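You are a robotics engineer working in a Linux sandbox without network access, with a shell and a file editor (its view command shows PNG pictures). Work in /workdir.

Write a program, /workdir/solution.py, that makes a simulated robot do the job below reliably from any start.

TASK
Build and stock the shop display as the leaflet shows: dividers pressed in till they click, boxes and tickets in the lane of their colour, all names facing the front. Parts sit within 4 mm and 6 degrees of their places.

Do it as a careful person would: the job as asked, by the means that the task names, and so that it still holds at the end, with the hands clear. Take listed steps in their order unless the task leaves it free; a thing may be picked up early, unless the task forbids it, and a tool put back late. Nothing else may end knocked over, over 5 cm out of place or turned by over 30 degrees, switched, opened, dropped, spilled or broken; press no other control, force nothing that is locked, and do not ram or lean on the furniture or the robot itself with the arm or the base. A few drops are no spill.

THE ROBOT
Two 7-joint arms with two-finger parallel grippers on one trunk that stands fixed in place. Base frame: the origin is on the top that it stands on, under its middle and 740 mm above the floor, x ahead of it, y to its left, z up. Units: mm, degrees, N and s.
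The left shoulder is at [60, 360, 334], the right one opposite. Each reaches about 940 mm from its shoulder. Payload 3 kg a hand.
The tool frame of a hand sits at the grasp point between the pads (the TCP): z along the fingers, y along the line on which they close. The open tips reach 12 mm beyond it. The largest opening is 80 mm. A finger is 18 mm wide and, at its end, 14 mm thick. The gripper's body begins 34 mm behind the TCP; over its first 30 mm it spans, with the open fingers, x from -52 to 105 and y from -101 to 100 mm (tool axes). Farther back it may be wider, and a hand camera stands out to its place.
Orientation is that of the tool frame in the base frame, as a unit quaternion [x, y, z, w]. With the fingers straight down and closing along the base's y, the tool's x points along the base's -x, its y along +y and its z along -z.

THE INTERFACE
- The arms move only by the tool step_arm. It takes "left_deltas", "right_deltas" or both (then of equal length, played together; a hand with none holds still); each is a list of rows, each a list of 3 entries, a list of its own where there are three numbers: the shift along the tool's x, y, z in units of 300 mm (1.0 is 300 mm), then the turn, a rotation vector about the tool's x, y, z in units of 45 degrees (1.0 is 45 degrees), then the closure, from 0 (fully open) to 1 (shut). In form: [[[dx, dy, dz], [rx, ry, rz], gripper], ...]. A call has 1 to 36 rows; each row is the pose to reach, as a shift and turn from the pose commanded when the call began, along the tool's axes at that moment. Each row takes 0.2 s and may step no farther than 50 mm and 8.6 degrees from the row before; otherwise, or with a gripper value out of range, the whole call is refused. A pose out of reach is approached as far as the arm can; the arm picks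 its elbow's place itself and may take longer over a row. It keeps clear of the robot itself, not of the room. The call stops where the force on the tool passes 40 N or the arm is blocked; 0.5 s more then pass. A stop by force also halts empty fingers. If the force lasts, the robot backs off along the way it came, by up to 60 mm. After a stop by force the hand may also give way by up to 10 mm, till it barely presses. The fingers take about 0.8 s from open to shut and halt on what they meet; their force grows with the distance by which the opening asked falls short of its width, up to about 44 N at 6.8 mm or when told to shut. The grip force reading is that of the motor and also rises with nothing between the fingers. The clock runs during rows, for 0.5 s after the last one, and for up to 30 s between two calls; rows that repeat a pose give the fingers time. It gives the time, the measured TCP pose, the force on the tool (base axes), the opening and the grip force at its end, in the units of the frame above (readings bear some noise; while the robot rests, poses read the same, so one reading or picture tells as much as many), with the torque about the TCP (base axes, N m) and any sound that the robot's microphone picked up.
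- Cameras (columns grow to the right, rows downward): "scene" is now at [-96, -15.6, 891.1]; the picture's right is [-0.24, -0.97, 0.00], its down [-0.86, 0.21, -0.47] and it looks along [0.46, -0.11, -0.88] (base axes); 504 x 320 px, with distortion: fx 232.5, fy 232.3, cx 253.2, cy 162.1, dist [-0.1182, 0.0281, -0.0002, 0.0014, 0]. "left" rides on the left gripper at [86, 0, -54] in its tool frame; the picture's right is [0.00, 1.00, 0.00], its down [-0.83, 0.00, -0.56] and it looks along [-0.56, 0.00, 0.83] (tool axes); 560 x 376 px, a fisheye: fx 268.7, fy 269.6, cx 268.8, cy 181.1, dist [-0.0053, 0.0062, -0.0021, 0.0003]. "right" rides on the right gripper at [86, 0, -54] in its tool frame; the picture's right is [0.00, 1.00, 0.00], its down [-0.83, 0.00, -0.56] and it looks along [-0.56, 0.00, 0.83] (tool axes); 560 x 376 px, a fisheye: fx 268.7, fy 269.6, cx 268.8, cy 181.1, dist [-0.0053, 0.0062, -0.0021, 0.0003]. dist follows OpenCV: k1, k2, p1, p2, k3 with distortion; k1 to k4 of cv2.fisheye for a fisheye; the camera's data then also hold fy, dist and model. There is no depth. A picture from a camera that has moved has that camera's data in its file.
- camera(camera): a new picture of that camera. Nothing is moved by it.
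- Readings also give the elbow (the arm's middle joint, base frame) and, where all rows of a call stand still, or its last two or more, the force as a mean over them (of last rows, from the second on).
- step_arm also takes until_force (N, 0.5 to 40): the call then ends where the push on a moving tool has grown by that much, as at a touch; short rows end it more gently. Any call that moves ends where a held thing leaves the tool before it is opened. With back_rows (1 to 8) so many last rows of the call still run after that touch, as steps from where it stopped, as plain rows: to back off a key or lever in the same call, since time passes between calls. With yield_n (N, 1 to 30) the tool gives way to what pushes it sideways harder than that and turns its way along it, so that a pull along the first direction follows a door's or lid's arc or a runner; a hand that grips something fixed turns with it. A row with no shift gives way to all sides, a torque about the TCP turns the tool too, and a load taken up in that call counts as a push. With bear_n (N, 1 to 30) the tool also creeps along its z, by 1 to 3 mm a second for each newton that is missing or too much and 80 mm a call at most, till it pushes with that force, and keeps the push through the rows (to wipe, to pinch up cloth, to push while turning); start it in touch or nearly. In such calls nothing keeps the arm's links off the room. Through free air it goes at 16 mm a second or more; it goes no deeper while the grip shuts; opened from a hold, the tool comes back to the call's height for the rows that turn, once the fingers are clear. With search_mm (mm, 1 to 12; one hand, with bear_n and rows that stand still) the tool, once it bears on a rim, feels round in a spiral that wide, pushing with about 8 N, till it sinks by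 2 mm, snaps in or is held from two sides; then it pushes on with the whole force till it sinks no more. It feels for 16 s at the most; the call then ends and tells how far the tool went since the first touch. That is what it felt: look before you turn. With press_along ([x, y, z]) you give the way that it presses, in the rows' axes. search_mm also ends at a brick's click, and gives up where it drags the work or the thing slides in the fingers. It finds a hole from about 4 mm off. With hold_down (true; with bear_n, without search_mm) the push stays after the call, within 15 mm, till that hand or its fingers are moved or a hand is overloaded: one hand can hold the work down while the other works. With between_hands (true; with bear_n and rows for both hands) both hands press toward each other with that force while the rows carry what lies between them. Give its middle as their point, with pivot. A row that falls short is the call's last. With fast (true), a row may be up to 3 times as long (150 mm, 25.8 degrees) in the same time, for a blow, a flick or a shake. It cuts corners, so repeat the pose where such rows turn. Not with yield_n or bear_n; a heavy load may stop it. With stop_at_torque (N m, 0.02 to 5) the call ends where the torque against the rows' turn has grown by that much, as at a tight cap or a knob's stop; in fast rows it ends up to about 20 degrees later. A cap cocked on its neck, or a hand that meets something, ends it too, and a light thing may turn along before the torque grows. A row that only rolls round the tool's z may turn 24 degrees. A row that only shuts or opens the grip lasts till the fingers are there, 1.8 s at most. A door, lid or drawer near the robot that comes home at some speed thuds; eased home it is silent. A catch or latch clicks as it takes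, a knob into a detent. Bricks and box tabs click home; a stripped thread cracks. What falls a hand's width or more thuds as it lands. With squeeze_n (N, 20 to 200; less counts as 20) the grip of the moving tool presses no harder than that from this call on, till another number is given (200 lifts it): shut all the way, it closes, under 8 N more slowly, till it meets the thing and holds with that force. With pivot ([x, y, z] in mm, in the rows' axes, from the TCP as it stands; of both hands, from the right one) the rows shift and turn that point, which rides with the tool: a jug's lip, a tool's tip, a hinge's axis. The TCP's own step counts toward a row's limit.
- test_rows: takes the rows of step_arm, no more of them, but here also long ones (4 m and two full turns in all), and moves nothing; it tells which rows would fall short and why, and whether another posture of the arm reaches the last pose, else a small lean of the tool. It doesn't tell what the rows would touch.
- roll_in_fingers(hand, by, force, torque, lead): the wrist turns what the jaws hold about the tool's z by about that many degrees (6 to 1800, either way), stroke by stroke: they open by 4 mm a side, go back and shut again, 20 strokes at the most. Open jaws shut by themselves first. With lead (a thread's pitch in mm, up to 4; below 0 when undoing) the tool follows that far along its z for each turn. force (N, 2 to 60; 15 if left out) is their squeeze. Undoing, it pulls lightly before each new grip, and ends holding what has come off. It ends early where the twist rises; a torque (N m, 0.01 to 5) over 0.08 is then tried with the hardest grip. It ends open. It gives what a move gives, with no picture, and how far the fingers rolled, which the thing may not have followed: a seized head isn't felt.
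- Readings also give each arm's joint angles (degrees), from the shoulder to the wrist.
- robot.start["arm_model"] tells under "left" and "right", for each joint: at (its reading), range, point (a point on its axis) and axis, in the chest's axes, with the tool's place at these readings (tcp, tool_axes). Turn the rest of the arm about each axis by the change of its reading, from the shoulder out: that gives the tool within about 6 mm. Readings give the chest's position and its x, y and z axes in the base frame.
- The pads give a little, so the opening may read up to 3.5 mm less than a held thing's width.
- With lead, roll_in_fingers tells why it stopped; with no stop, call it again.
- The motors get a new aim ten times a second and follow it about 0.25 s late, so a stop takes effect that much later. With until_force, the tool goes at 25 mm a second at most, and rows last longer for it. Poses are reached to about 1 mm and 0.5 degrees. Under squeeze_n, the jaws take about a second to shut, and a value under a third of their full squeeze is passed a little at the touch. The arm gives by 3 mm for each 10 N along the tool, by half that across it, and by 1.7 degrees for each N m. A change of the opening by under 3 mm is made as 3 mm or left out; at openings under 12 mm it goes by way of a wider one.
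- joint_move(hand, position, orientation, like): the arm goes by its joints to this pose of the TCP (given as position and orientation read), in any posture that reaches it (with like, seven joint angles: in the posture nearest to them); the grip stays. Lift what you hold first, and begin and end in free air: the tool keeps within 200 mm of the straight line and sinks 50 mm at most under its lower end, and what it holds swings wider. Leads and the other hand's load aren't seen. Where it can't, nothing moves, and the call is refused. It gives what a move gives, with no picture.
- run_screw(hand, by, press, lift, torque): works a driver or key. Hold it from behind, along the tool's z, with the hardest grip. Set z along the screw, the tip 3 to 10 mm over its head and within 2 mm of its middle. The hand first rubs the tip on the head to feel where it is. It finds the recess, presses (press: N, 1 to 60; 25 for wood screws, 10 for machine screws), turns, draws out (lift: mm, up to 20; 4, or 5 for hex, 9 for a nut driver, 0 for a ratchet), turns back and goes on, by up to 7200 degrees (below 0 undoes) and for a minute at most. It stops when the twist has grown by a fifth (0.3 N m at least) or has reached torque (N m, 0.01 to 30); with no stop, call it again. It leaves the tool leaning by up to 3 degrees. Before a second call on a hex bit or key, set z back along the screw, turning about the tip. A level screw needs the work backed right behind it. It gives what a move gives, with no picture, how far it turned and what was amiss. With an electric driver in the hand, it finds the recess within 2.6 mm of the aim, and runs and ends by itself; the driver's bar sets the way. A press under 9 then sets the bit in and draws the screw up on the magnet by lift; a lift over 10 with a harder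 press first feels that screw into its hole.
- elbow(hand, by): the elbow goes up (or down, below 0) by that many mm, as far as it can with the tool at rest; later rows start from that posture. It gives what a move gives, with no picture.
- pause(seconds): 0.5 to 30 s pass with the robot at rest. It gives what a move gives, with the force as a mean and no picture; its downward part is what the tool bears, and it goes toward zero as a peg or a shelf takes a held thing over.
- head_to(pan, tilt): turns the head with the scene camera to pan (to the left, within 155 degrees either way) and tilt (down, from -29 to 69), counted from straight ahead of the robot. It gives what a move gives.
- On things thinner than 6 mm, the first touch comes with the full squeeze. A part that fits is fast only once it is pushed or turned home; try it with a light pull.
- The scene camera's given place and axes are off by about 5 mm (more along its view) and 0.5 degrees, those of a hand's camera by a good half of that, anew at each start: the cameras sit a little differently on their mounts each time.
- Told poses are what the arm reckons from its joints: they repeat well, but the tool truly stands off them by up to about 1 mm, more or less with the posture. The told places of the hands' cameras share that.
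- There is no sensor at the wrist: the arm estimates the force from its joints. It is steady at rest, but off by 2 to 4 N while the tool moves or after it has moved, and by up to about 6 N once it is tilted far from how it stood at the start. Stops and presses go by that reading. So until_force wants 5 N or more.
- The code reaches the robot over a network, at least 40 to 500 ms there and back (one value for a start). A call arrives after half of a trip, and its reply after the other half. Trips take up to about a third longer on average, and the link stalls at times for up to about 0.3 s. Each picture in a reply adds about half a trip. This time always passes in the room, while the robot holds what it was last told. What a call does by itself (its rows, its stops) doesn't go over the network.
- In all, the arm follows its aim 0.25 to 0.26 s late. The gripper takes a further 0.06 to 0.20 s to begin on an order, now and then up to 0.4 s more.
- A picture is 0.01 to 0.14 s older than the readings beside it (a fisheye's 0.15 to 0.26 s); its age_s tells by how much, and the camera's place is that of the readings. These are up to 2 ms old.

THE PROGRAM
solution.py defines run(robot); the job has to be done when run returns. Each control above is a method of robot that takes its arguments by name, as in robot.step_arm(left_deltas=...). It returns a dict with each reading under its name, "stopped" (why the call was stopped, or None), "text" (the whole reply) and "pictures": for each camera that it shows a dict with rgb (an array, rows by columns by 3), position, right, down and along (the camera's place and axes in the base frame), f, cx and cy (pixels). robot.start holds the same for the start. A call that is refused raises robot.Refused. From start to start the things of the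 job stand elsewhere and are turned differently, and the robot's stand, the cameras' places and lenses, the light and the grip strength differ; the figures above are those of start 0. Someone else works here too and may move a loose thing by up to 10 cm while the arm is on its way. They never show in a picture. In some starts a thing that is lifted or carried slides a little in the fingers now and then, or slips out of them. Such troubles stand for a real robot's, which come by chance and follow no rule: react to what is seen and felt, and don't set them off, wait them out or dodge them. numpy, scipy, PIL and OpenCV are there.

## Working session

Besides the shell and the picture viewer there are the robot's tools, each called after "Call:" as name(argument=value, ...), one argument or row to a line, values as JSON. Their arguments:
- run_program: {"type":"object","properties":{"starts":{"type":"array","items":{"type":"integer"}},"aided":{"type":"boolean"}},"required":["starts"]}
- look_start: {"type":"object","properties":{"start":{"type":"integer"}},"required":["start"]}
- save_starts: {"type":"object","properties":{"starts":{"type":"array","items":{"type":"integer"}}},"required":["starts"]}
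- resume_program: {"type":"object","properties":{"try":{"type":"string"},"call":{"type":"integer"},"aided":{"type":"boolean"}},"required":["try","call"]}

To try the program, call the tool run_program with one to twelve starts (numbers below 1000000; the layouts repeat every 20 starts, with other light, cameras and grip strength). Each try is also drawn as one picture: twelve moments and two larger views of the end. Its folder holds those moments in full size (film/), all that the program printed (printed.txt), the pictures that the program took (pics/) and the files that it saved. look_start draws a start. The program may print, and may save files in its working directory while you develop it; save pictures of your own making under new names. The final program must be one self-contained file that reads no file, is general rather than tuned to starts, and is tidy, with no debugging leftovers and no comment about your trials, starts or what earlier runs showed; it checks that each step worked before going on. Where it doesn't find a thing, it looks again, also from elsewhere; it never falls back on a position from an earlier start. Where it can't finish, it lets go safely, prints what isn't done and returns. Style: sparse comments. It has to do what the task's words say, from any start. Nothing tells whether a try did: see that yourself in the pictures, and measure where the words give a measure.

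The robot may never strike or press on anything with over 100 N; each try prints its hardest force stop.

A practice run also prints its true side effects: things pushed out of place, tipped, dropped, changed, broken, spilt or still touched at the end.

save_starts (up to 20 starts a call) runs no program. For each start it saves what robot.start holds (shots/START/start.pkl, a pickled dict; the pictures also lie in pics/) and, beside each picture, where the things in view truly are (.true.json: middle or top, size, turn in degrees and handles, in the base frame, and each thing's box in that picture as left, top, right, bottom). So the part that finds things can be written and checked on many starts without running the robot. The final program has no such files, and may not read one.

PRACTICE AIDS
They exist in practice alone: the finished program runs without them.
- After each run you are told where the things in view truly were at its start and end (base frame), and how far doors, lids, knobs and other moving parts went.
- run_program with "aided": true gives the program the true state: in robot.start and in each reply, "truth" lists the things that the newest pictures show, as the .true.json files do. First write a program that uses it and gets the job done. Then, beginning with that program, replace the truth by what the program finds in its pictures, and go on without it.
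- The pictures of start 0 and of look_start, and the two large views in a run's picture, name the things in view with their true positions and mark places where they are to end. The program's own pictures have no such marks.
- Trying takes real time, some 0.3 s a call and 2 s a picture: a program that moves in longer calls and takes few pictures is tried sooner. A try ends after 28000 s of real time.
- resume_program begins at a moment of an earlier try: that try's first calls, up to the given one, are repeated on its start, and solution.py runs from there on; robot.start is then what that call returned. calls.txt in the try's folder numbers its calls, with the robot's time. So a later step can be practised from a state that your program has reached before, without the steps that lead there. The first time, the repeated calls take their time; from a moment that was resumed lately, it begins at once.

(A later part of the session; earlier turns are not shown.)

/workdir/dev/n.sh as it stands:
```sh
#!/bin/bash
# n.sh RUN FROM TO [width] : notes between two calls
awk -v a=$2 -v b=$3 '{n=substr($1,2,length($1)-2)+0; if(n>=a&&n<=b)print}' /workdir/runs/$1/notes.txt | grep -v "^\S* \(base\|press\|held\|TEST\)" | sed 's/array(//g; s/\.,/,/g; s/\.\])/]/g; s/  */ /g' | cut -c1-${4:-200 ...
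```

```bash
cd /workdir && dev/n.sh 055_start264 120 900 230 | grep -v "lower\|hold \|confirm\|REFUSED"
```

```text
[120] pick divider right [24. 0. 53.] -0.0 [-0. 20. -0.] moved [0.13 0.18 0.02] [-0.06 -0. -0.25] 0.87 96 <err [-0.1 -0.2 1.4] yaw -0 tilt 0>
[123] grasp divider right 4 4.0 [-0.7 0.8 1. ] <err [-0.1 -0.2 1.4] yaw -0 tilt 0>
[132] STEP ('rail', 'rail', (-42, 0, 9)) 1
[134] plan [('panel', 'right', [0.0, -10.0, 145.0], 4, [467.0, -161.0, 10.0])] 22
[137] pick panel right [ 0. -10. 145.] -0.0 [-3. -3. 90.] moved [-0.64 0.9 -0.08] [-0.04 -0.44 -0.13] 0.92 163 <err [0.5 0.1 1. ] yaw -0 tilt 4>
[140] grasp panel right 4 4.0 [-0.4 0.3 5.5] <err [0.5 0.1 1. ] yaw -0 tilt 4>
[155] front panel 0.47152443192344323 0.7422723729783081 0.8480868142970615 [-0.13 -0.84 -0.12] <err [0.3 0.1 0.6] yaw -0 tilt 5>
[155] STEP ('rail', 'rail', (-42, 0, 9)) 2
[227] plan [('panel', 'right', [0.0, -10.0, 145.0], 4, [466.0, -131.0, 10.0])] 172
[230] pick panel right [ 0. -10. 145.] -0.0 [-4. -4. 90.] moved [-0.67 -0.17 0.03] [ 0.01 -0.26 0.09] 0.94 124 <err [-0.4 -0. 0.7] yaw -0 tilt 5>
[233] grasp panel right 4 4.0 [-1.9 -1. 4. ] <err [-0.4 -0. 0.7] yaw -0 tilt 5>
[248] front panel 0.7422723729783081 0.7385882729117595 0.8042578748578587 [ 0.09 0.01 -0.06] <err [ 0.4 -0.6 0.8] yaw -0 tilt 5>
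[248] STEP ('rail', 'rail', (-42, 0, 9)) 3
[255] plan [('rail', 'right', [0.0, -75.0, 33.0], 4, [352.0, -260.0, 9.0])] 12
[258] pick rail right [ 0. -75. 33.] -0.0 [ 21. -26. 82.] moved [0.56 4.85 0.17] [ 0. 0.45 -0.41] 0.79 145 <err [ 0.9 3.4 -0.7] yaw -0 tilt 0>
[261] pick rail right [ 0. -75. 33.] -0.0 [ 21. -26. 82.] moved [-0.03 -0.1 0.04] [0.05 0.3 0.04] 0.85 152 <err [ 0.9 3.3 -0.7] yaw -0 tilt 0>
[261] pockets 0.27459317281974016 178
[261] TROUBLE the rail is the other way round
[275] stock [('panel', [ 459, -131, 86], 0, 0.85, 0.74), ('rail', [ 441, -258, 26], 174, 0.78, 0.76)]
[275] STEP ('rail', 'rail', (-42, 0, 9)) 4
[279] plan [('rail', 'right', [0.0, 75.0, 33.0], 4, [352.0, -260.0, 9.0])] 5
[282] pick rail right [ 0. 75. 33.] 0.0 [ 22. -24. 82.] moved [ 0.32 -0.5 -0.05] [-0.04 -0.12 -0.16] 0.76 150 <err [ 7.3 1.5 -0.3] yaw 180 tilt 0>
[282] pockets 0.6986538646991122 178
[282] TROUBLE the rail is the other way round
[296] stock [('panel', [ 459, -131, 86], 0, 0.85, 0.74), ('rail', [ 435, -258, 25], -7, 0.78, 0.76)]
[296] STEP ('rail', 'rail', (-42, 0, 9)) 5
[300] plan [('rail', 'right', [0.0, -75.0, 33.0], 4, [352.0, -260.0, 9.0])] 5
[304] pick rail right [ 0. -75. 33.] 0.0 [ 26. 22. -94.] moved [-0.79 -0.88 0.04] [0.06 0.64 0.48] 0.81 209 <err [ 0.3 1.4 -0.7] yaw -0 tilt 0>
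[304] pockets 0.33599934287559835 0
[307] grasp rail right 4 3.4 [-3.5 2.1 1. ] <err [ 1.3 1.4 -0.7] yaw -0 tilt 0>
[310] STOP stopped in row 8 (right hand): the held thing left the tool; the commanded pose is now the measured one
[310] TROUBLE stopped in row 8 (right hand): the held thing left the tool
[324] shifted panel [4.37 0.92 0.17] 0.8450426906417808 <err [-3.6 -1.6 0.8] yaw -0 tilt 5> <err [ 0.8 -0.7 1. ] yaw 0 tilt 5>
[324] stock [('panel', [ 464, -130, 86], 0, 0.85, 0.74), ('rail', [ 370, -266, 17], 1, 0.83, 0.3)]
[324] STEP ('rail', 'rail', (-42, 0, 9)) 6
[339] front rail 0.29986458495560486 0.6168073820020303 0.7571450158027088 [ 0.01 0.49 -0. ] <err [ 0.5 -0. 0.3] yaw -0 tilt 80>
[340] plan [('rail', 'right', [-17.0, 4.0, -19.0], 0, [380.0, -266.0, 11.0])] 51
[343] pick rail right [-17.17 3.57 -18.86] 0.0 [ 20. 20. -89.] moved [ 0.38 -0.52 1.14] [-0.2 -2.17 0.47] 0.69 151 <err [ 0.9 -0.5 1.4] yaw -0 tilt 80>
[345] sweep rail [26. -0.11 -0.05] [ 332.6 -264.2 24.5] [-2. 1.5 4.2] <err [ 0.9 -0.5 1.4] yaw -0 tilt 80>
[346] sweep rail [26. -0.11 -0.05] [ 332.6 -264.2 24.5] [-1.9 1. 3.9] <err [ 0.9 -0.5 1.4] yaw -0 tilt 80>
[347] sweep rail [26. -0.11 -0.05] [ 335. -263.4 24.4] [-1. 2.6 2.6] <err [ 0.9 -0.5 1.4] yaw -0 tilt 80>
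[348] sweep rail [26. -0.11 -0.05] [ 338.4 -263.3 24.7] [-2.7 0.7 4.1] <err [-0.1 -0.5 1.4] yaw -0 tilt 80>
[358] stock [('panel', [ 464, -130, 86], 0, 0.85, 0.74), ('rail', [ 373, -266, 15], 1, 0.83, 0.62)]
[358] STEP ('rail', 'rail', (-42, 0, 9)) 7
[369] plan [('rail', 'right', [-12.0, -54.0, 17.0], 34, [368.0, -195.0, 207.0]), ('rail', 'left', [0.0, 9.0, 36.0], 4, [312.0, 10.0, 18.0])] 25
[372] pick rail right [-12. -54. 17.] -0.0 [ -0. 0. -89.] moved [ 0.21 -0.08 0.24] [-0.06 -0. 0.42] 0.44 201 <err [ 0.6 -0.3 -2.3] yaw 0 tilt 79>
[392] TROUBLE the fingers met something beside the rail
[403] stock [('panel', [ 464, -130, 86], 0, 0.85, 0.74), ('rail', [ 373, -266, 16], 0, 0.83, 0.62)]
[403] STEP ('rail', 'rail', (-42, 0, 9)) 8
[414] plan [('rail', 'right', [-12.0, -68.0, 17.0], 34, [357.0, 202.0, 157.0]), ('rail', 'left', [0.0, 9.0, 36.0], 4, [312.0, 10.0, 18.0])] 21
[417] pick rail right [-12. -68. 17.] 0.0 [ 1. 0. -90.] moved [0.19 0.21 0.02] [ 0.04 -0. 0.27] 0.48 179 <err [ 0.2 -0.2 -0.9] yaw -1 tilt 79>
[420] TROUBLE the fingers met something beside the rail
[431] stock [('panel', [ 464, -130, 86], 0, 0.85, 0.74), ('rail', [ 373, -266, 16], 0, 0.83, 0.62)]
[431] STEP ('rail', 'rail', (-42, 0, 9)) 9
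[442] plan [('rail', 'right', [-12.0, -54.0, 17.0], 34, [368.0, -195.0, 207.0]), ('rail', 'left', [0.0, 9.0, 36.0], 4, [312.0, 10.0, 18.0])] 24
[445] pick rail right [-12. -54. 17.] 0.0 [ 1. 0. -90.] moved [-0.2 -0.41 0.07] [-0.03 -0. -0.03] 0.49 201 <err [-0. -0.6 -0.8] yaw -1 tilt 79>
[448] TROUBLE the fingers met something beside the rail
[459] stock [('panel', [ 464, -130, 86], 0, 0.85, 0.74), ('rail', [ 373, -267, 16], 0, 0.83, 0.62)]
[459] STEP ('rail', 'rail', (-42, 0, 9)) 10
[470] plan [('rail', 'right', [-12.0, -68.0, 17.0], 34, [357.0, 202.0, 157.0]), ('rail', 'left', [0.0, 9.0, 36.0], 4, [312.0, 10.0, 18.0])] 21
[473] pick rail right [-12. -68. 17.] 0.0 [ 1. 0. -90.] moved [0.54 0.45 0.02] [ 0.06 -0. -0.03] 0.51 186 <err [ 0.5 -0.2 -0.8] yaw -1 tilt 79>
[476] TROUBLE the fingers met something beside the rail
[487] stock [('panel', [ 464, -130, 86], 0, 0.85, 0.74), ('rail', [ 374, -266, 16], 0, 0.83, 0.62)]
[487] GAVE UP 1 too many attempts with the rail failed
```

```bash
cd /workdir && grep -n "STEP ('ticket', 'teal'" runs/055_start263/notes.txt | head -1; dev/n.sh 055_start263 470 900 230 | grep -v "lower\|hold \|confirm\|REFUSED"
```

```text
148:[431] STEP ('ticket', 'teal', (-45.7, 54.0, 13)) 1
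[470] plan [('purple ticket', 'right', [0.0, 0.0, 34.0], 40, [202.0, 170.0, 9.0])] 22
[473] pick purple ticket right [ 0. 0. 34.] 0.0 [ 24. 0. 178.] moved [ 0.82 -0.35 -0.23] [0.01 0.04 0.24] 0.93 63 <err [ 0.1 -0.5 0.1] yaw 0 tilt 0>
[476] grasp purple ticket right 40 39.5 [-0.4 1.3 0.7] <err [ 0.1 -0.5 0.1] yaw -0 tilt 0>
[485] STEP ('ticket', 'purple', (-45.7, -54.0, 13)) 2
[492] plan [('purple ticket', 'left', [-7.0, 0.0, 42.0], 40, [258.0, -144.0, 30.0])] 12
[495] pick purple ticket left [-7.5 0. 42.39] 0.0 [ 0. 30. -0.] moved [-0.61 0.48 -0.05] [-0. -0.04 -0.1 ] 0.9 46 <err [-1.1 0.6 -0.1] yaw -0 tilt 0>
[498] grasp purple ticket left 40 39.0 [-1.3 -2.1 -0.4] <err [-1.1 0.6 -0.1] yaw -0 tilt 0>
[518] pocket purple left (0, 0, 0) <err [-1.3 0.2 -0.5] yaw 0 tilt 0>
[518] STEP ('ticket', 'teal', (-45.7, 54.0, 13)) 2
[536] front teal ticket 3.334397417845777e-05 0.0002476848168624327 0.9745119978560043 [ 0.09 -0.08 179.63] <err [ 0.4 -0.1 -0.6] yaw -0 tilt 90>
[542] plan [('teal ticket', 'left', [14.0, 32.0, 32.0], 0, [238.0, -62.0, 10.0])] 153
[545] pick teal ticket left [14.46 32.49 31.86] 0.0 [-37. 25. 108.] moved [-0.56 -0.05 0.03] [ 0. -0. 0.55] 0.95 101 <err [-0.2 -0.2 -0.6] yaw 0 tilt 90>
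[547] sweep teal ticket [ 9.9 -24.04 -0.03] [195.4 -5.5 25.7] [ 2.1 -0.7 -0.6] <err [-0.2 -0.2 -0.6] yaw 0 tilt 90>
[548] sweep teal ticket [ 9.9 -24.04 -0.03] [195.5 -5.5 25.7] [ 2.1 -0.8 -0.7] <err [-0.2 -0.2 -0.6] yaw 0 tilt 90>
[549] sweep teal ticket [ 9.9 -24.04 -0.03] [205.7 -29.6 26. ] [ 0.3 -0.6 2.4] <err [-7.2 15.8 -0.6] yaw -1 tilt 90>
[550] sweep teal ticket [ 9.9 -24.04 -0.03] [205.8 -29.9 26.1] [ 1. -1.2 2.4] <err [-7.2 15.8 -0.6] yaw -1 tilt 90>
[565] shifted teal ticket [-1.55 5.42 -0.44] 0.9494584525460753 <err [ 1.6 -5.4 -0.5] yaw -1 tilt 90> <err [ 0. -0. -0.9] yaw -0 tilt 90>
[565] stock [('teal ticket', [216, -54, 10], 92, 0.98, 0.0)]
[565] STEP ('ticket', 'teal', (-45.7, 54.0, 13)) 3
[565] TROUBLE no hand can get at it
[577] stock [('teal ticket', [216, -54, 10], 92, 0.98, 0.0)]
[577] STEP ('ticket', 'teal', (-45.7, 54.0, 13)) 4
[577] TROUBLE no hand can get at it
[592] stock [('teal ticket', [216, -54, 10], 92, 0.98, 0.0)]
[592] STEP ('ticket', 'teal', (-45.7, 54.0, 13)) 5
[592] TROUBLE no hand can get at it
[607] stock [('teal ticket', [216, -54, 10], 92, 0.98, 0.0)]
[607] GAVE UP 5 too many attempts with the teal ticket failed
```

```bash
cd /workdir; ls; wc src/*
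```

```text
__pycache__
dev
pics
runs
shots
solution.py
src
start0
   256   1485   9641 src/a_geometry.py
   520   3517  27441 src/b_vision.py
   172    977   8247 src/c_arm.py
   412   3298  24372 src/d_plan.py
   709   4023  37339 src/e_job.py
    97    657   5655 src/zz_dev.py
  2166  13957 112695 total
```

```bash
cd /workdir; cat src/d_plan.py
```

```text
# ---------------------------------------------------------------- planning

class Grip:
    """A way to hold a part: the tool's pose in the part's frame, and the width between the pads.

    The part is let go `drop` above its seat; the fingers go `sink` deeper than planned, down to the table.
    """

    def __init__(self, point, closing, approach, width, cost, drop=0.0, sink=0.0):
        self.pose = pose(point, np.c_[np.cross(closing, approach), closing, approach])
        self.width, self.cost, self.drop, self.sink = width, cost, drop, sink


def grips(axis, width, points, tilts, cost=0.0, lead=0.0, back=0.0, up=Z):
    """Grips that close along an axis, best first. A lead toward the camera brings a long part's end into view."""
    return [Grip(point + lead * np.cross(up, flip * axis) + back * rot(axis * tilt) @ up, flip * axis,
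                 rot(axis * tilt) @ -up, width, cost + min(0.5 * i + 0.3 * j, 3))
            for i, point in enumerate(points) for j, tilt in enumerate(tilts) for flip in (1, -1)]


def pinches(axis, width, points, down, tilt=0.0):
    """Grips across the edges of a part that lies flat; the points lie in its lower face."""
    approach = rot(axis * tilt) @ down
    tip = 14 * approach - 9 * np.sign(tilt) * np.cross(axis, approach)
    return [Grip(point - tip, flip * axis, approach, round(width), ROUGH + 0.3 * i + abs(tilt) / 10, sink=2.3)
            for i, point in enumerate(np.array(points, float)) for flip in (1, -1)]


def body_room(shape, grip):
    body = Shape(hand(0).prisms[:len(BODY)])
    return body.distance(carry(inv(grip.pose), shape.at)).min()


@lru_cache(None)
def can_share(first, second, room=3.5):
    """Whether two hands have room on one part, as they come, shut and go."""
    return 55 < angle(first.pose[:3, 2], second.pose[:3, 2]) < 125 and all(
        hand(a.width + gap).distance(carry(inv(a.pose) @ backed(b.pose, back), hand(b.width + gap).at)).min() > room
        for gap, back in ((16, 0), (0, 0), (16, 25), (16, 50)) for a, b in ((first, second), (second, first)))


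# A grip that costs this much only serves to bring a part to where it can be taken better.
ROUGH = 6
TILTS = (0, 15, -15, 30, -30, 45, -45, 60, -60)
ROUND = (90, -90, 68, -68, 112, -112, 45, -45, 135, -135, 158, -158)
RAIL_POINTS = (54, -54, 68, -68, 42, -42, 14, -14, 0)
ASKEW = (15, 26, 36, 45)
CIRCLE = (0, 22, -22) + ROUND + (180,)
GRIPS = {
    'divider': (grips(Y, 4, [(24, 0, 53)], (30, 20, 40, 10, 50, 0, -15, -30))
                + grips(Y, 4, [(-27, 0, 30), (-27, 0, 10)], ROUND, ROUGH)
                + grips(Y, 4, [(28, 0, 52), (0, 0, 42), (-27, 0, 32), (27, 0, 11)], CIRCLE, ROUGH + 2, back=5)
                + [g for s, tilt in product((1, -1), (0, 18, -18, 34, -34))
                   for x, width in (((-27, 45), (-10, 51), (-46, 25), (46, 38.5)) if tilt else
                                    ((-27, 48), (-10, 54), (-52, 25), (52, 38.5)))
                   for g in pinches(Z, width, [(x, 2 * s, width / 2)], s * Y, tilt)]),
    'rail': (grips(X, 4, [(0, 0, 36.5)], TILTS[:5], lead=9) + grips(X, 4, [(0, 0, 33)], TILTS[:7], 2)
             + grips(X, 4, [(0, 54, 33), (0, -54, 33), (0, 75, 33), (0, -75, 33)], TILTS[:7], ROUGH)
             + pinches(Z, 34, [(2, y, 17) for y in RAIL_POINTS], X)
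             + pinches(rot(19.3 * Y) @ Z, 36, [(-7.6, y, 18.4) for y in RAIL_POINTS], rot(19.3 * Y) @ -X)),
    'panel': ([g for g in grips(X, 4, [(0, 0, 145)], TILTS[:5], lead=10) if g.pose[2, 0] > -0.1]
              + grips(X, 4, [(0, y, z) for z in (143, 22) for y in (0, 78, -78)], CIRCLE, ROUGH)),
    'box': (grips(X, 26, [(0, 0, 63)], TILTS) + grips(Y, 46, [(0, 0, 63)], TILTS, 1.5)
            + [g for axis, width in ((X, 26), (Y, 46))
               for g in grips(axis, width, [(0, 0, 22), (0, 0, 12), (0, 0, 34)], ROUND, ROUGH, back=5)]),
    'ticket': (grips(Y, 40, [(0, 0, 34)], TILTS + (52, -52), ROUGH)
               + grips(Y, 40, [(0, 0, 8)], ROUND, ROUGH + 2, back=7)
               + grips(Y, 40, [(0, 0, 31), (0, 0, 19)], ROUND[:8], ROUGH + 3, back=8)
               + grips(Z, 38, [(0, 12, 19), (0, -12, 19)], ROUND[:10], ROUGH + 4, back=8, up=Y)
               + grips(X, 3, [(0, 0, 19)], CIRCLE, ROUGH + 4, back=18)
               + [g for s, tilt in product((1, -1), (0, 18, -18, 32, -32))
                  for g in pinches(Y, 40, [(1.5 * s, 0, z) for z in (19, 10, 28)], s * X, tilt)
                  + pinches(Z, 38, [(1.5 * s, y, 19) for y in (0, -10, 10)], s * X, tilt)])}
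# In its pocket a ticket leaves room for the fingertips only at its top: it drops the last bit.
GRIPS['ticket'] += [Grip((x, 0, 32) + 12 * rot(Y * tilt) @ Z, flip * Y, rot(Y * tilt) @ -Z, 40, cost - flip, 7.5)
                    for x, tilt, cost in ((-1.5, -14, 1.5), (-1.5, -20, 1.7), (-1.5, -30, 2), (-3.5, -8, 2.5))
                    for flip in (1, -1)]
GRIPS = {kind: [g for g in some if body_room(SHAPES[kind], g) > 0] for kind, some in GRIPS.items()}
HOVER = {'divider': 50, 'rail': 45, 'panel': 75, 'box': 62, 'ticket': 36}


@dataclass(eq=False)
class Move:
    """One hand's share of a carry: how it holds the thing, from where and to where.

    The hand may take a slanting plate with its pads `askew` by some degrees; they square it up as it rises.
    """
    arm: Arm
    thing: Thing
    grip: Grip
    opening: float
    cost: float
    start: np.ndarray = None
    target: np.ndarray = None
    final: bool = False
    handed: bool = False
    askew: float = 0.0

    def taking(self, T):
        return T @ self.grip.pose @ pose(R=rot(X * self.askew))


def straddles(move, opening):
    """Whether the open hand comes down round the thing without touching it."""
    tools = [inv(move.start) @ raised(move.taking(move.start), height) for height in (0, 8, 16, 24)]
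    return all(min(move.thing.shape.distance(carry(T, hand(opening).at)).min(),
                   hand(opening).distance(carry(inv(T), move.thing.shape.at)).min()) > 1.5 for T in tools)


class Bench:
    """What is known about the table."""

    def __init__(self, arms):
        self.arms, self.base, self.frame = arms, None, None
        self.things, self.holders, self.furniture, self.barred = [], [], [], []
        self.fixed = [Thing('pole', np.eye(4))] + [
            Thing('column', pose(arm.shoulder * (1, 1, 0), rot(X * 90))) for arm in arms]
        self.phantoms, self.touched = [], set()
        self.cells = grid(np.arange(-160, 161, 4.0), np.arange(-440, 441, 4.0), [0])
        self.bare = np.zeros(len(self.cells))

    def lay_out(self, T):
        """The base stands in the middle of the board at first; that is the board's frame."""
        self.base, self.frame, self.furniture = Thing('base', T), T, [Thing('furniture', T), Thing('board', T)]

    def move_base(self, change):
        for thing in [self.base] + [t for t in self.things if t.placed]:
            thing.pose = change @ thing.pose
        for arm in self.arms:
            arm.base = change @ arm.base

    def others(self, *things):
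        return [t for t in [self.base] + self.things if t not in things]

    def loose(self, kind, colour):
        return [t for t in self.things if (t.kind, t.colour) == (kind, colour) and not t.placed]

    def missing(self, kind, colour):
        return KIT[kind, colour] - sum((t.kind, t.colour) == (kind, colour) for t in self.things)

    def note_bare(self, view):
        uv = view.project(carry(self.frame, self.cells))
        self.bare = np.maximum(self.bare, sample(cv2.erode(view.likeness('wood') * view.open, None), uv))

    def note_holder(self, thing):
        """A thin part that is found standing square on the board stands in a holder."""
        kind, turn = thing.kind + ' holder', skew(thing.pose, self.frame)
        if kind in SHAPES and not thing.handled and thing.upright and thing.pose[2, 3] < BOARD + 4 and abs(turn) < 10:
            if thing.kind == 'ticket':
                thing.pose = twist(np.r_[0, 0, 0, -turn * Z], thing.middle) @ thing.pose
            place = pose(at_height(thing.pose, BOARD)[:3, 3], self.frame[:3, :3])
            known = [h for h in self.holders if np.linalg.norm(h.pose - place) < 30 or h.kind == kind == 'panel holder']
            if not known:
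                self.holders.append(Thing(kind, place))
            elif thing.kind != 'panel':
                known[0].pose = place

    def room(self, shape, T, without=()):
        """The distance from a shape at T to everything else, up to 25 mm."""
        points, back = carry(T, shape.at), inv(T)
        room = min(25, points[:, 2].min() + 1)
        for thing in self.fixed + self.furniture + self.barred + self.holders + self.others(*without):
            if thing.shape.distance(carry(inv(thing.pose) @ T, shape.middle)) > shape.radius + 25:
                continue
            for body, at in ((thing.shape, carry(inv(thing.pose), points)),
                             (shape, carry(back @ thing.pose, thing.shape.at))):
                near = at[((at > body.lo - 25) & (at < body.hi + 25)).all(1)]
                if len(near):
                    room = min(room, body.distance(near).min())
        return room

    def hand_room(self, thing, tool, opening):
        """The room for a hand that comes down on the thing."""
        room = 25
        for height in (0, 20, 50, 90):
            room = min(room, self.room(hand(opening), raised(tool, height), [thing]))
            if room < 0:
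                break
        return room

    def paths(self, arm, start, goal, opening, load=None, hold=None):
        """Ways up, across at the lowest safe height, and down. Where it is tight, the hand turns in the open."""
        def room(T):
            free = self.room(hand(round(opening / 4) * 4 + 4), T, [load])
            return min(free, self.room(load.shape, T @ inv(hold), [load])) if load else free

        def clear(poses, margin, ease):
            way = (T for A, B in pairwise(poses) for T in arm.line(A, B, 25))
            tight = min(margin, ends)
            return all(room(T) > (tight if np.linalg.norm(places - T[:2, 3], axis=1).min() < ease else margin)
                       for T in way)

        low, high = sorted((start[2, 3], goal[2, 3]))
        ends, places = min(room(start), room(goal)) - 1.5, np.array([start[:2, 3], goal[:2, 3]])
        over, under = np.arange(high, max(high, 340) + 1, 15), np.arange(low, high - 20, 20)
        detours = [[pose((self.base.middle[0] + 40, y, 0), T[:3, :3]) for T, y in zip((start, goal), ys)]
                   for ys in ((), [places[:, 1].mean()] * 2, places[:, 1])]
        # A load may slide down in the fingers, so it first gets more room below.
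        tiers = [(12, 0, 18)] * bool(load) + [(12, 0, 0), (4, 0, 0), (4, 80, 0)]
        for (margin, ease, sag), via, heights in product(tiers, detours, (over, under)):
            for height in heights:
                corners = [at_height(T, height) for T in (start, *via, goal)]
                across = [arm.outward(T) for T in corners[:1] + [
                    T for A, B in pairwise(corners) for T in arm.line(A, B, 70, 30)]]
                if (all(clear([shifted(T, -Z * dip) for T in across], margin, ease) for dip in {0, sag})
                        and clear([start, across[0]], margin, np.inf) and clear([across[-1], goal], margin, np.inf)):
                    yield across[:1] + across + across[-1:] + [goal, goal]
                    break

    def vantage(self, arm, target, yaw, down, distance):
        """A pose from which the hand's camera sees the target, as near to the wished one as can be."""
        changes = grid([0, 20, -20, 45, -45, 90, -90], [0, 10, -10, 20, -20], [0, 40, 80, -30])
        screens = [t for t in self.things if t.kind == 'panel' and t.distance(target) > 10]
        for turn, dip, back in sorted(changes, key=lambda c: np.abs(c) @ (1, 1.5, 0.5)):
            T = aimed(target, yaw + turn, down + dip, distance + back)
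            sight = np.linspace(target, (T @ MOUNT)[:3, 3], 60)
            if (arm.reaches(T) and arm.stretch(T) > 228 and self.room(hand(80), T) > 15
                    and (distance > 200 or all(t.distance(sight).min() > 3 for t in screens))):
                return T
        return None

    def spots(self, thing, near, margins):
        """Bare places on the board for a thing to stand in, with each margin in turn, nearest first."""
        taken = self.cells[self.bare < 0.5]
        places = [pose((x, y, 0), rot(Z * yaw))
                  for x, y, yaw in grid(range(-100, 101, 25), range(-330, 331, 30), range(0, 360, 30))]
        places.sort(key=lambda T: np.linalg.norm(carry(self.frame, T[:3, 3]) - near))
        for margin, T in product(margins, places):
            if not (np.abs(carry(inv(T), taken)[:, :2]) < thing.shape.hi[:2] + margin).all(1).any():
                T = self.frame @ T
                if all(self.room(thing.shape, shifted(T, Z * z), [thing]) > 8 for z in (10, 45, 80, 115)):
                    yield T

    def stands(self, thing):
        """Where the thing can stand upright to be taken anew, nearest first."""
        if thing.kind in ('box', 'rail'):
            return self.spots(thing, thing.middle, [12])
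        free = [h.pose for h in self.holders if h.kind == thing.kind + ' holder'
                and all(np.linalg.norm((t.pose - h.pose)[:3, 3]) > 15 for t in self.others(thing))]
        return [T @ pose(R=rot(Z * yaw)) for T in sorted(free, key=lambda T: np.linalg.norm(T[:3, 3] - thing.middle))
                for yaw in (0, 180)]


class Planner:
    """A plan is a list of moves. Between two of them the thing changes hands, or stands somewhere for a new grip."""

    def __init__(self, bench):
        self.bench, self.arms = bench, bench.arms
        self.doubts, self.swept = Counter(), []

    def effort(self, arm, grip, T):
        return grip.cost / 2 + self.doubts[arm, grip] + arm.strain(T @ grip.pose)

    def takes(self, arm, thing, grip, start, rough):
        """The move with which the arm can take the thing from the start, if it can."""
        slant = np.degrees(np.arcsin(np.clip((start @ grip.pose)[2, 1], -1, 1)))
        for askew in [0] + [a for a in ASKEW if rough and grip.width < 5 and a < abs(slant) < a + 35]:
            move = Move(arm, thing, grip, 0, 0, start, askew=askew * np.sign(slant))
            tool, width = move.taking(start), grip.width + askew // 2
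            if abs(tool[2, 1]) < 0.75 and arm.reaches(tool) and arm.reaches(arm.outward(raised(tool, 50))):
                room, opening = max((min(self.bench.hand_room(thing, tool, width + 2 * gap), gap - 2), width + 2 * gap)
                                    for gap in (10, 5))
                if room > 1.5 and (not (askew or grip.sink) or straddles(move, opening)):
                    cost = self.effort(arm, grip, start) - 0.5 * room + 3 * abs(tool[2, 1]) + askew / 10
                    return replace(move, opening=opening, cost=cost)
        return None

    def leaves(self, arm, thing, grip, goal, final):
        """The move with which the arm can leave the thing at the goal, if it can."""
        target = shifted(goal, Z * grip.drop * final)
        tool = target @ grip.pose
        blind = thing.kind == 'ticket' and thing.plain < 0.25 and grip.pose[0, 0] > 0
        fitting = (grip.cost < ROUGH and not blind if final else not grip.sink) and self.doubts[arm, grip] < 2
        if fitting and arm.reaches(tool) and arm.reaches(raised(tool, HOVER[thing.kind])):
            room = self.bench.hand_room(thing, tool, grip.width + 10)
            if room > (0.8 if final else 3):
                cost = self.effort(arm, grip, goal) - 0.4 * min(room, 5)
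                return Move(arm, thing, grip, grip.width + 16, cost, target=target, final=final)
        return None

    def beginnings(self, thing, start, rough):
        moves = (self.takes(arm, thing, grip, start, rough) for arm in self.arms for grip in GRIPS[thing.kind]
                 if (rough or grip.cost < ROUGH) and self.doubts[arm, grip] < 2)
        return list(filter(None, moves))

    def endings(self, thing, goal, final):
        moves = (self.leaves(arm, thing, grip, goal, final) for arm in self.arms for grip in GRIPS[thing.kind])
        return list(filter(None, moves))

    def direct(self, beginnings, goal, final):
        """Plans in which one hand carries the thing to the goal, best first."""
        pairs = ((a, self.leaves(a.arm, a.thing, a.grip, goal, final)) for a in beginnings)
        moves = [replace(a, target=b.target, final=final, cost=a.cost + b.cost) for a, b in pairs if b]
        return ([move] for move in sorted(moves, key=lambda move: move.cost))

    def passing(self, beginnings, goal, final):
        """Plans in which one hand takes the thing and gives it to the other, best first."""
        endings = self.endings(beginnings[0].thing, goal, final) if beginnings else []
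        for a, b in sorted(product(beginnings, endings), key=lambda pair: pair[0].cost + pair[1].cost):
            if a.arm is not b.arm and can_share(a.grip, b.grip):
                for T in islice(self.meetings(a, b), 2):
                    yield [replace(a, target=T, handed=True), replace(b, start=T)]

    def relaying(self, beginnings, goal, final):
        """Plans in which the thing goes to the other hand and back."""
        for a in sorted(beginnings, key=lambda move: move.cost)[:6]:
            other = next(arm for arm in self.arms if arm is not a.arm)
            spans = (Move(other, a.thing, grip, grip.width + 16, self.doubts[other, grip] + grip.cost / 2)
                     for grip in GRIPS[a.thing.kind] if not grip.sink and can_share(a.grip, grip, 5))
            spans = [replace(b, start=T) for b in islice(spans, 24) for T in islice(self.meetings(a, b), 1)]
            for b, c in islice(self.passing(spans, goal, final), 4):
                yield [replace(a, target=b.start, handed=True), b, c]

    def meetings(self, giving, taking):
        """Poses in the air in which both hands can hold the thing, each leaning to its own side."""
        thing, holds = giving.thing, {move.arm: move.grip for move in (giving, taking)}
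        left, right = (holds[arm].pose for arm in self.arms)
        up, across = -unit(left[:3, 2] + right[:3, 2]), unit(right[:3, 2] - left[:3, 2])
        turned = pose(R=np.array([np.cross(across, up), across, up])) @ pose(-(left + right)[:3, 3] / 2)
        middle = self.bench.base.middle[1]
        sides = sorted((190, 0, -190), key=lambda y: abs(middle + y - thing.middle[1]))
        for z, y, yaw in grid([130, 180, 230, 280], sides, [0, 30, -30]):
            T = pose((390, middle + y, z), rot(Z * yaw)) @ turned
            tools = [(arm, backed(T @ grip.pose, back)) for arm, grip in holds.items() for back in (0, 70)]
            if (all(arm.reaches(tool) and arm.roll(tool) < 130 for arm, tool in tools)
                    and all(self.bench.room(hand(64), tool, [thing]) > 20 for _, tool in tools)
                    and self.bench.room(thing.shape, T, [thing]) > 20):
                yield T

    def routes(self, thing, start, goal, way, stops):
        """Plans that begin in that way and stand the thing down so many times before the goal."""
        beginnings = self.beginnings(thing, start, stops > 0 or way != self.direct)
        if not stops:
            yield from way(beginnings, goal, True)
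            return
        for stand in islice(self.bench.stands(thing), 60 if beginnings else 0):
            firsts = list(islice(way(beginnings, stand, False), 2))
            for rest in islice(self.routes(thing, stand, goal, self.direct, stops - 1), 2 if firsts else 0):
                yield from (first + rest for first in firsts)

    def by_sliding(self, thing, *route):
        """Slides of the panel along its holder that make room for such a route, best first."""
        moves = []
        for panel in [t for t in self.bench.loose('panel', 'panel') if t.upright and t.distance(thing.middle) < 190]:
            start, beginnings = panel.pose, self.beginnings(panel, panel.pose, False)
            holder = next((h.pose for h in self.bench.holders if h.kind == 'panel holder'), start)
            for shift in (0, 50, -50, 75, -75, 100, -100, 115, 130):
                target = shifted(start, holder[:3, 1] * (shift - (start - holder)[:3, 3] @ holder[:3, 1]))
                if np.linalg.norm(target - start) < 20 or self.bench.room(PANEL, shifted(target, Z * 20), [panel]) < 3:
                    continue
                panel.pose = target
                after = next(self.routes(thing, thing.pose, *route), None)
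                panel.pose = start
                for move, in islice(self.direct(beginnings, target, False), 2 if after else 0):
                    moves.append(replace(move, cost=sum(m.cost for m in after) + abs(shift) / 200))
        return ([move] for move in sorted(moves, key=lambda move: move.cost))

    def prospect(self, thing, T, goal):
        """How well the thing could be taken on from lying at T; 1 or more if there is a plan."""
        beginnings = self.beginnings(thing, T, True)
        return min(len(beginnings) / 8, 0.9) + any(self.passing(beginnings, goal, True))

    def by_sweeping(self, thing, goal):
        """Pushes with the shut fingertips that leave the thing lying where it can be taken better, best first."""
        options = []
        for bearing, length in grid(np.arange(0, 360, 22.5), (20, 45, 75, 105)):
            way = rot(Z * bearing) @ self.bench.frame[:3, 0] * length
            rub = max(2 - self.bench.room(thing.shape, shifted(thing.pose, way * t + 3 * Z), [thing])
                      for t in np.linspace(0.15, 1, 8))
            if rub < 4.5:
                after = laid_flat(thing.at(shifted(thing.pose, way)), True).pose
                tried = sum(np.linalg.norm(at - thing.middle) < 10 and angle(old, way) < 45 for at, old in self.swept)
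                cost = length / 300 + max(rub, 0) / 4 + 2 * tried - self.prospect(thing, after, goal)
                options.append((cost, way))
        for _, way in sorted(options, key=lambda option: option[0]):
            yield from islice(self.pushes(thing, way), 2)

    def pushes(self, thing, way):
        """The moves with which shut fingertips can push the thing along that way."""
        (low, high), turns = thing.heights, (0, 180, 90, 270, 45, 135, 225, 315)
        edges = carry(thing.pose, thing.shape.at)
        for level, tilt, turn, arm in product((1, 8, 16), (0, 25, -25, 38), turns, self.arms):
            R = hand_turn(np.degrees(np.arctan2(way[1], way[0])) + turn, tilt)
            middle = pose(np.r_[thing.middle[:2], low + level] - fingertip(R, -Z), R)
            if low + level < high - 1.5 and arm.reaches(middle):
                behind = (shifted(middle, -back * unit(way)) for back in np.arange(thing.shape.radius + 25, 0, -2))
                touch = next((T for T in behind if hand(0).distance(carry(inv(T), edges)).min() < 1), None)
                if touch is None:
                    continue
                tools = [shifted(touch, t * way - 6 * unit(way) * (t == 0)) for t in np.linspace(0, 1, 6)]
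                if all(arm.reaches(T) and self.bench.hand_room(thing, T, 0) > 1.5 for T in tools):
                    point, closing, approach = (inv(thing.pose) @ tools[0])[:3, [3, 1, 2]].T
                    yield [Move(arm, thing, Grip(point, closing, approach, 0, 0), 0, 0, thing.pose,
                                shifted(thing.pose, way + 6 * unit(way)))]

    def plans(self, things, goal):
        """Ways to bring one of the things to the goal, the simplest first.

        A fallen divider comes before the others, since each one in the base leaves less room for the hand.
        """
        kind = things[0].kind
        fallen = [thing for thing in things if not thing.upright]
        ways = [*product((self.direct, self.passing), range(3 if kind == 'ticket' else 2)), (self.relaying, 0)]
        for group, (way, stops) in product((fallen * (kind == 'divider'), things), ways):
            for thing in group:
                yield from islice(self.routes(thing, thing.pose, goal, way, stops), 16)
            if kind != 'panel' and group is things:
                yield from self.by_sliding(things[0], goal, way, stops)
        for thing in fallen:
            yield from islice(self.by_sweeping(thing, goal), 30)
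```

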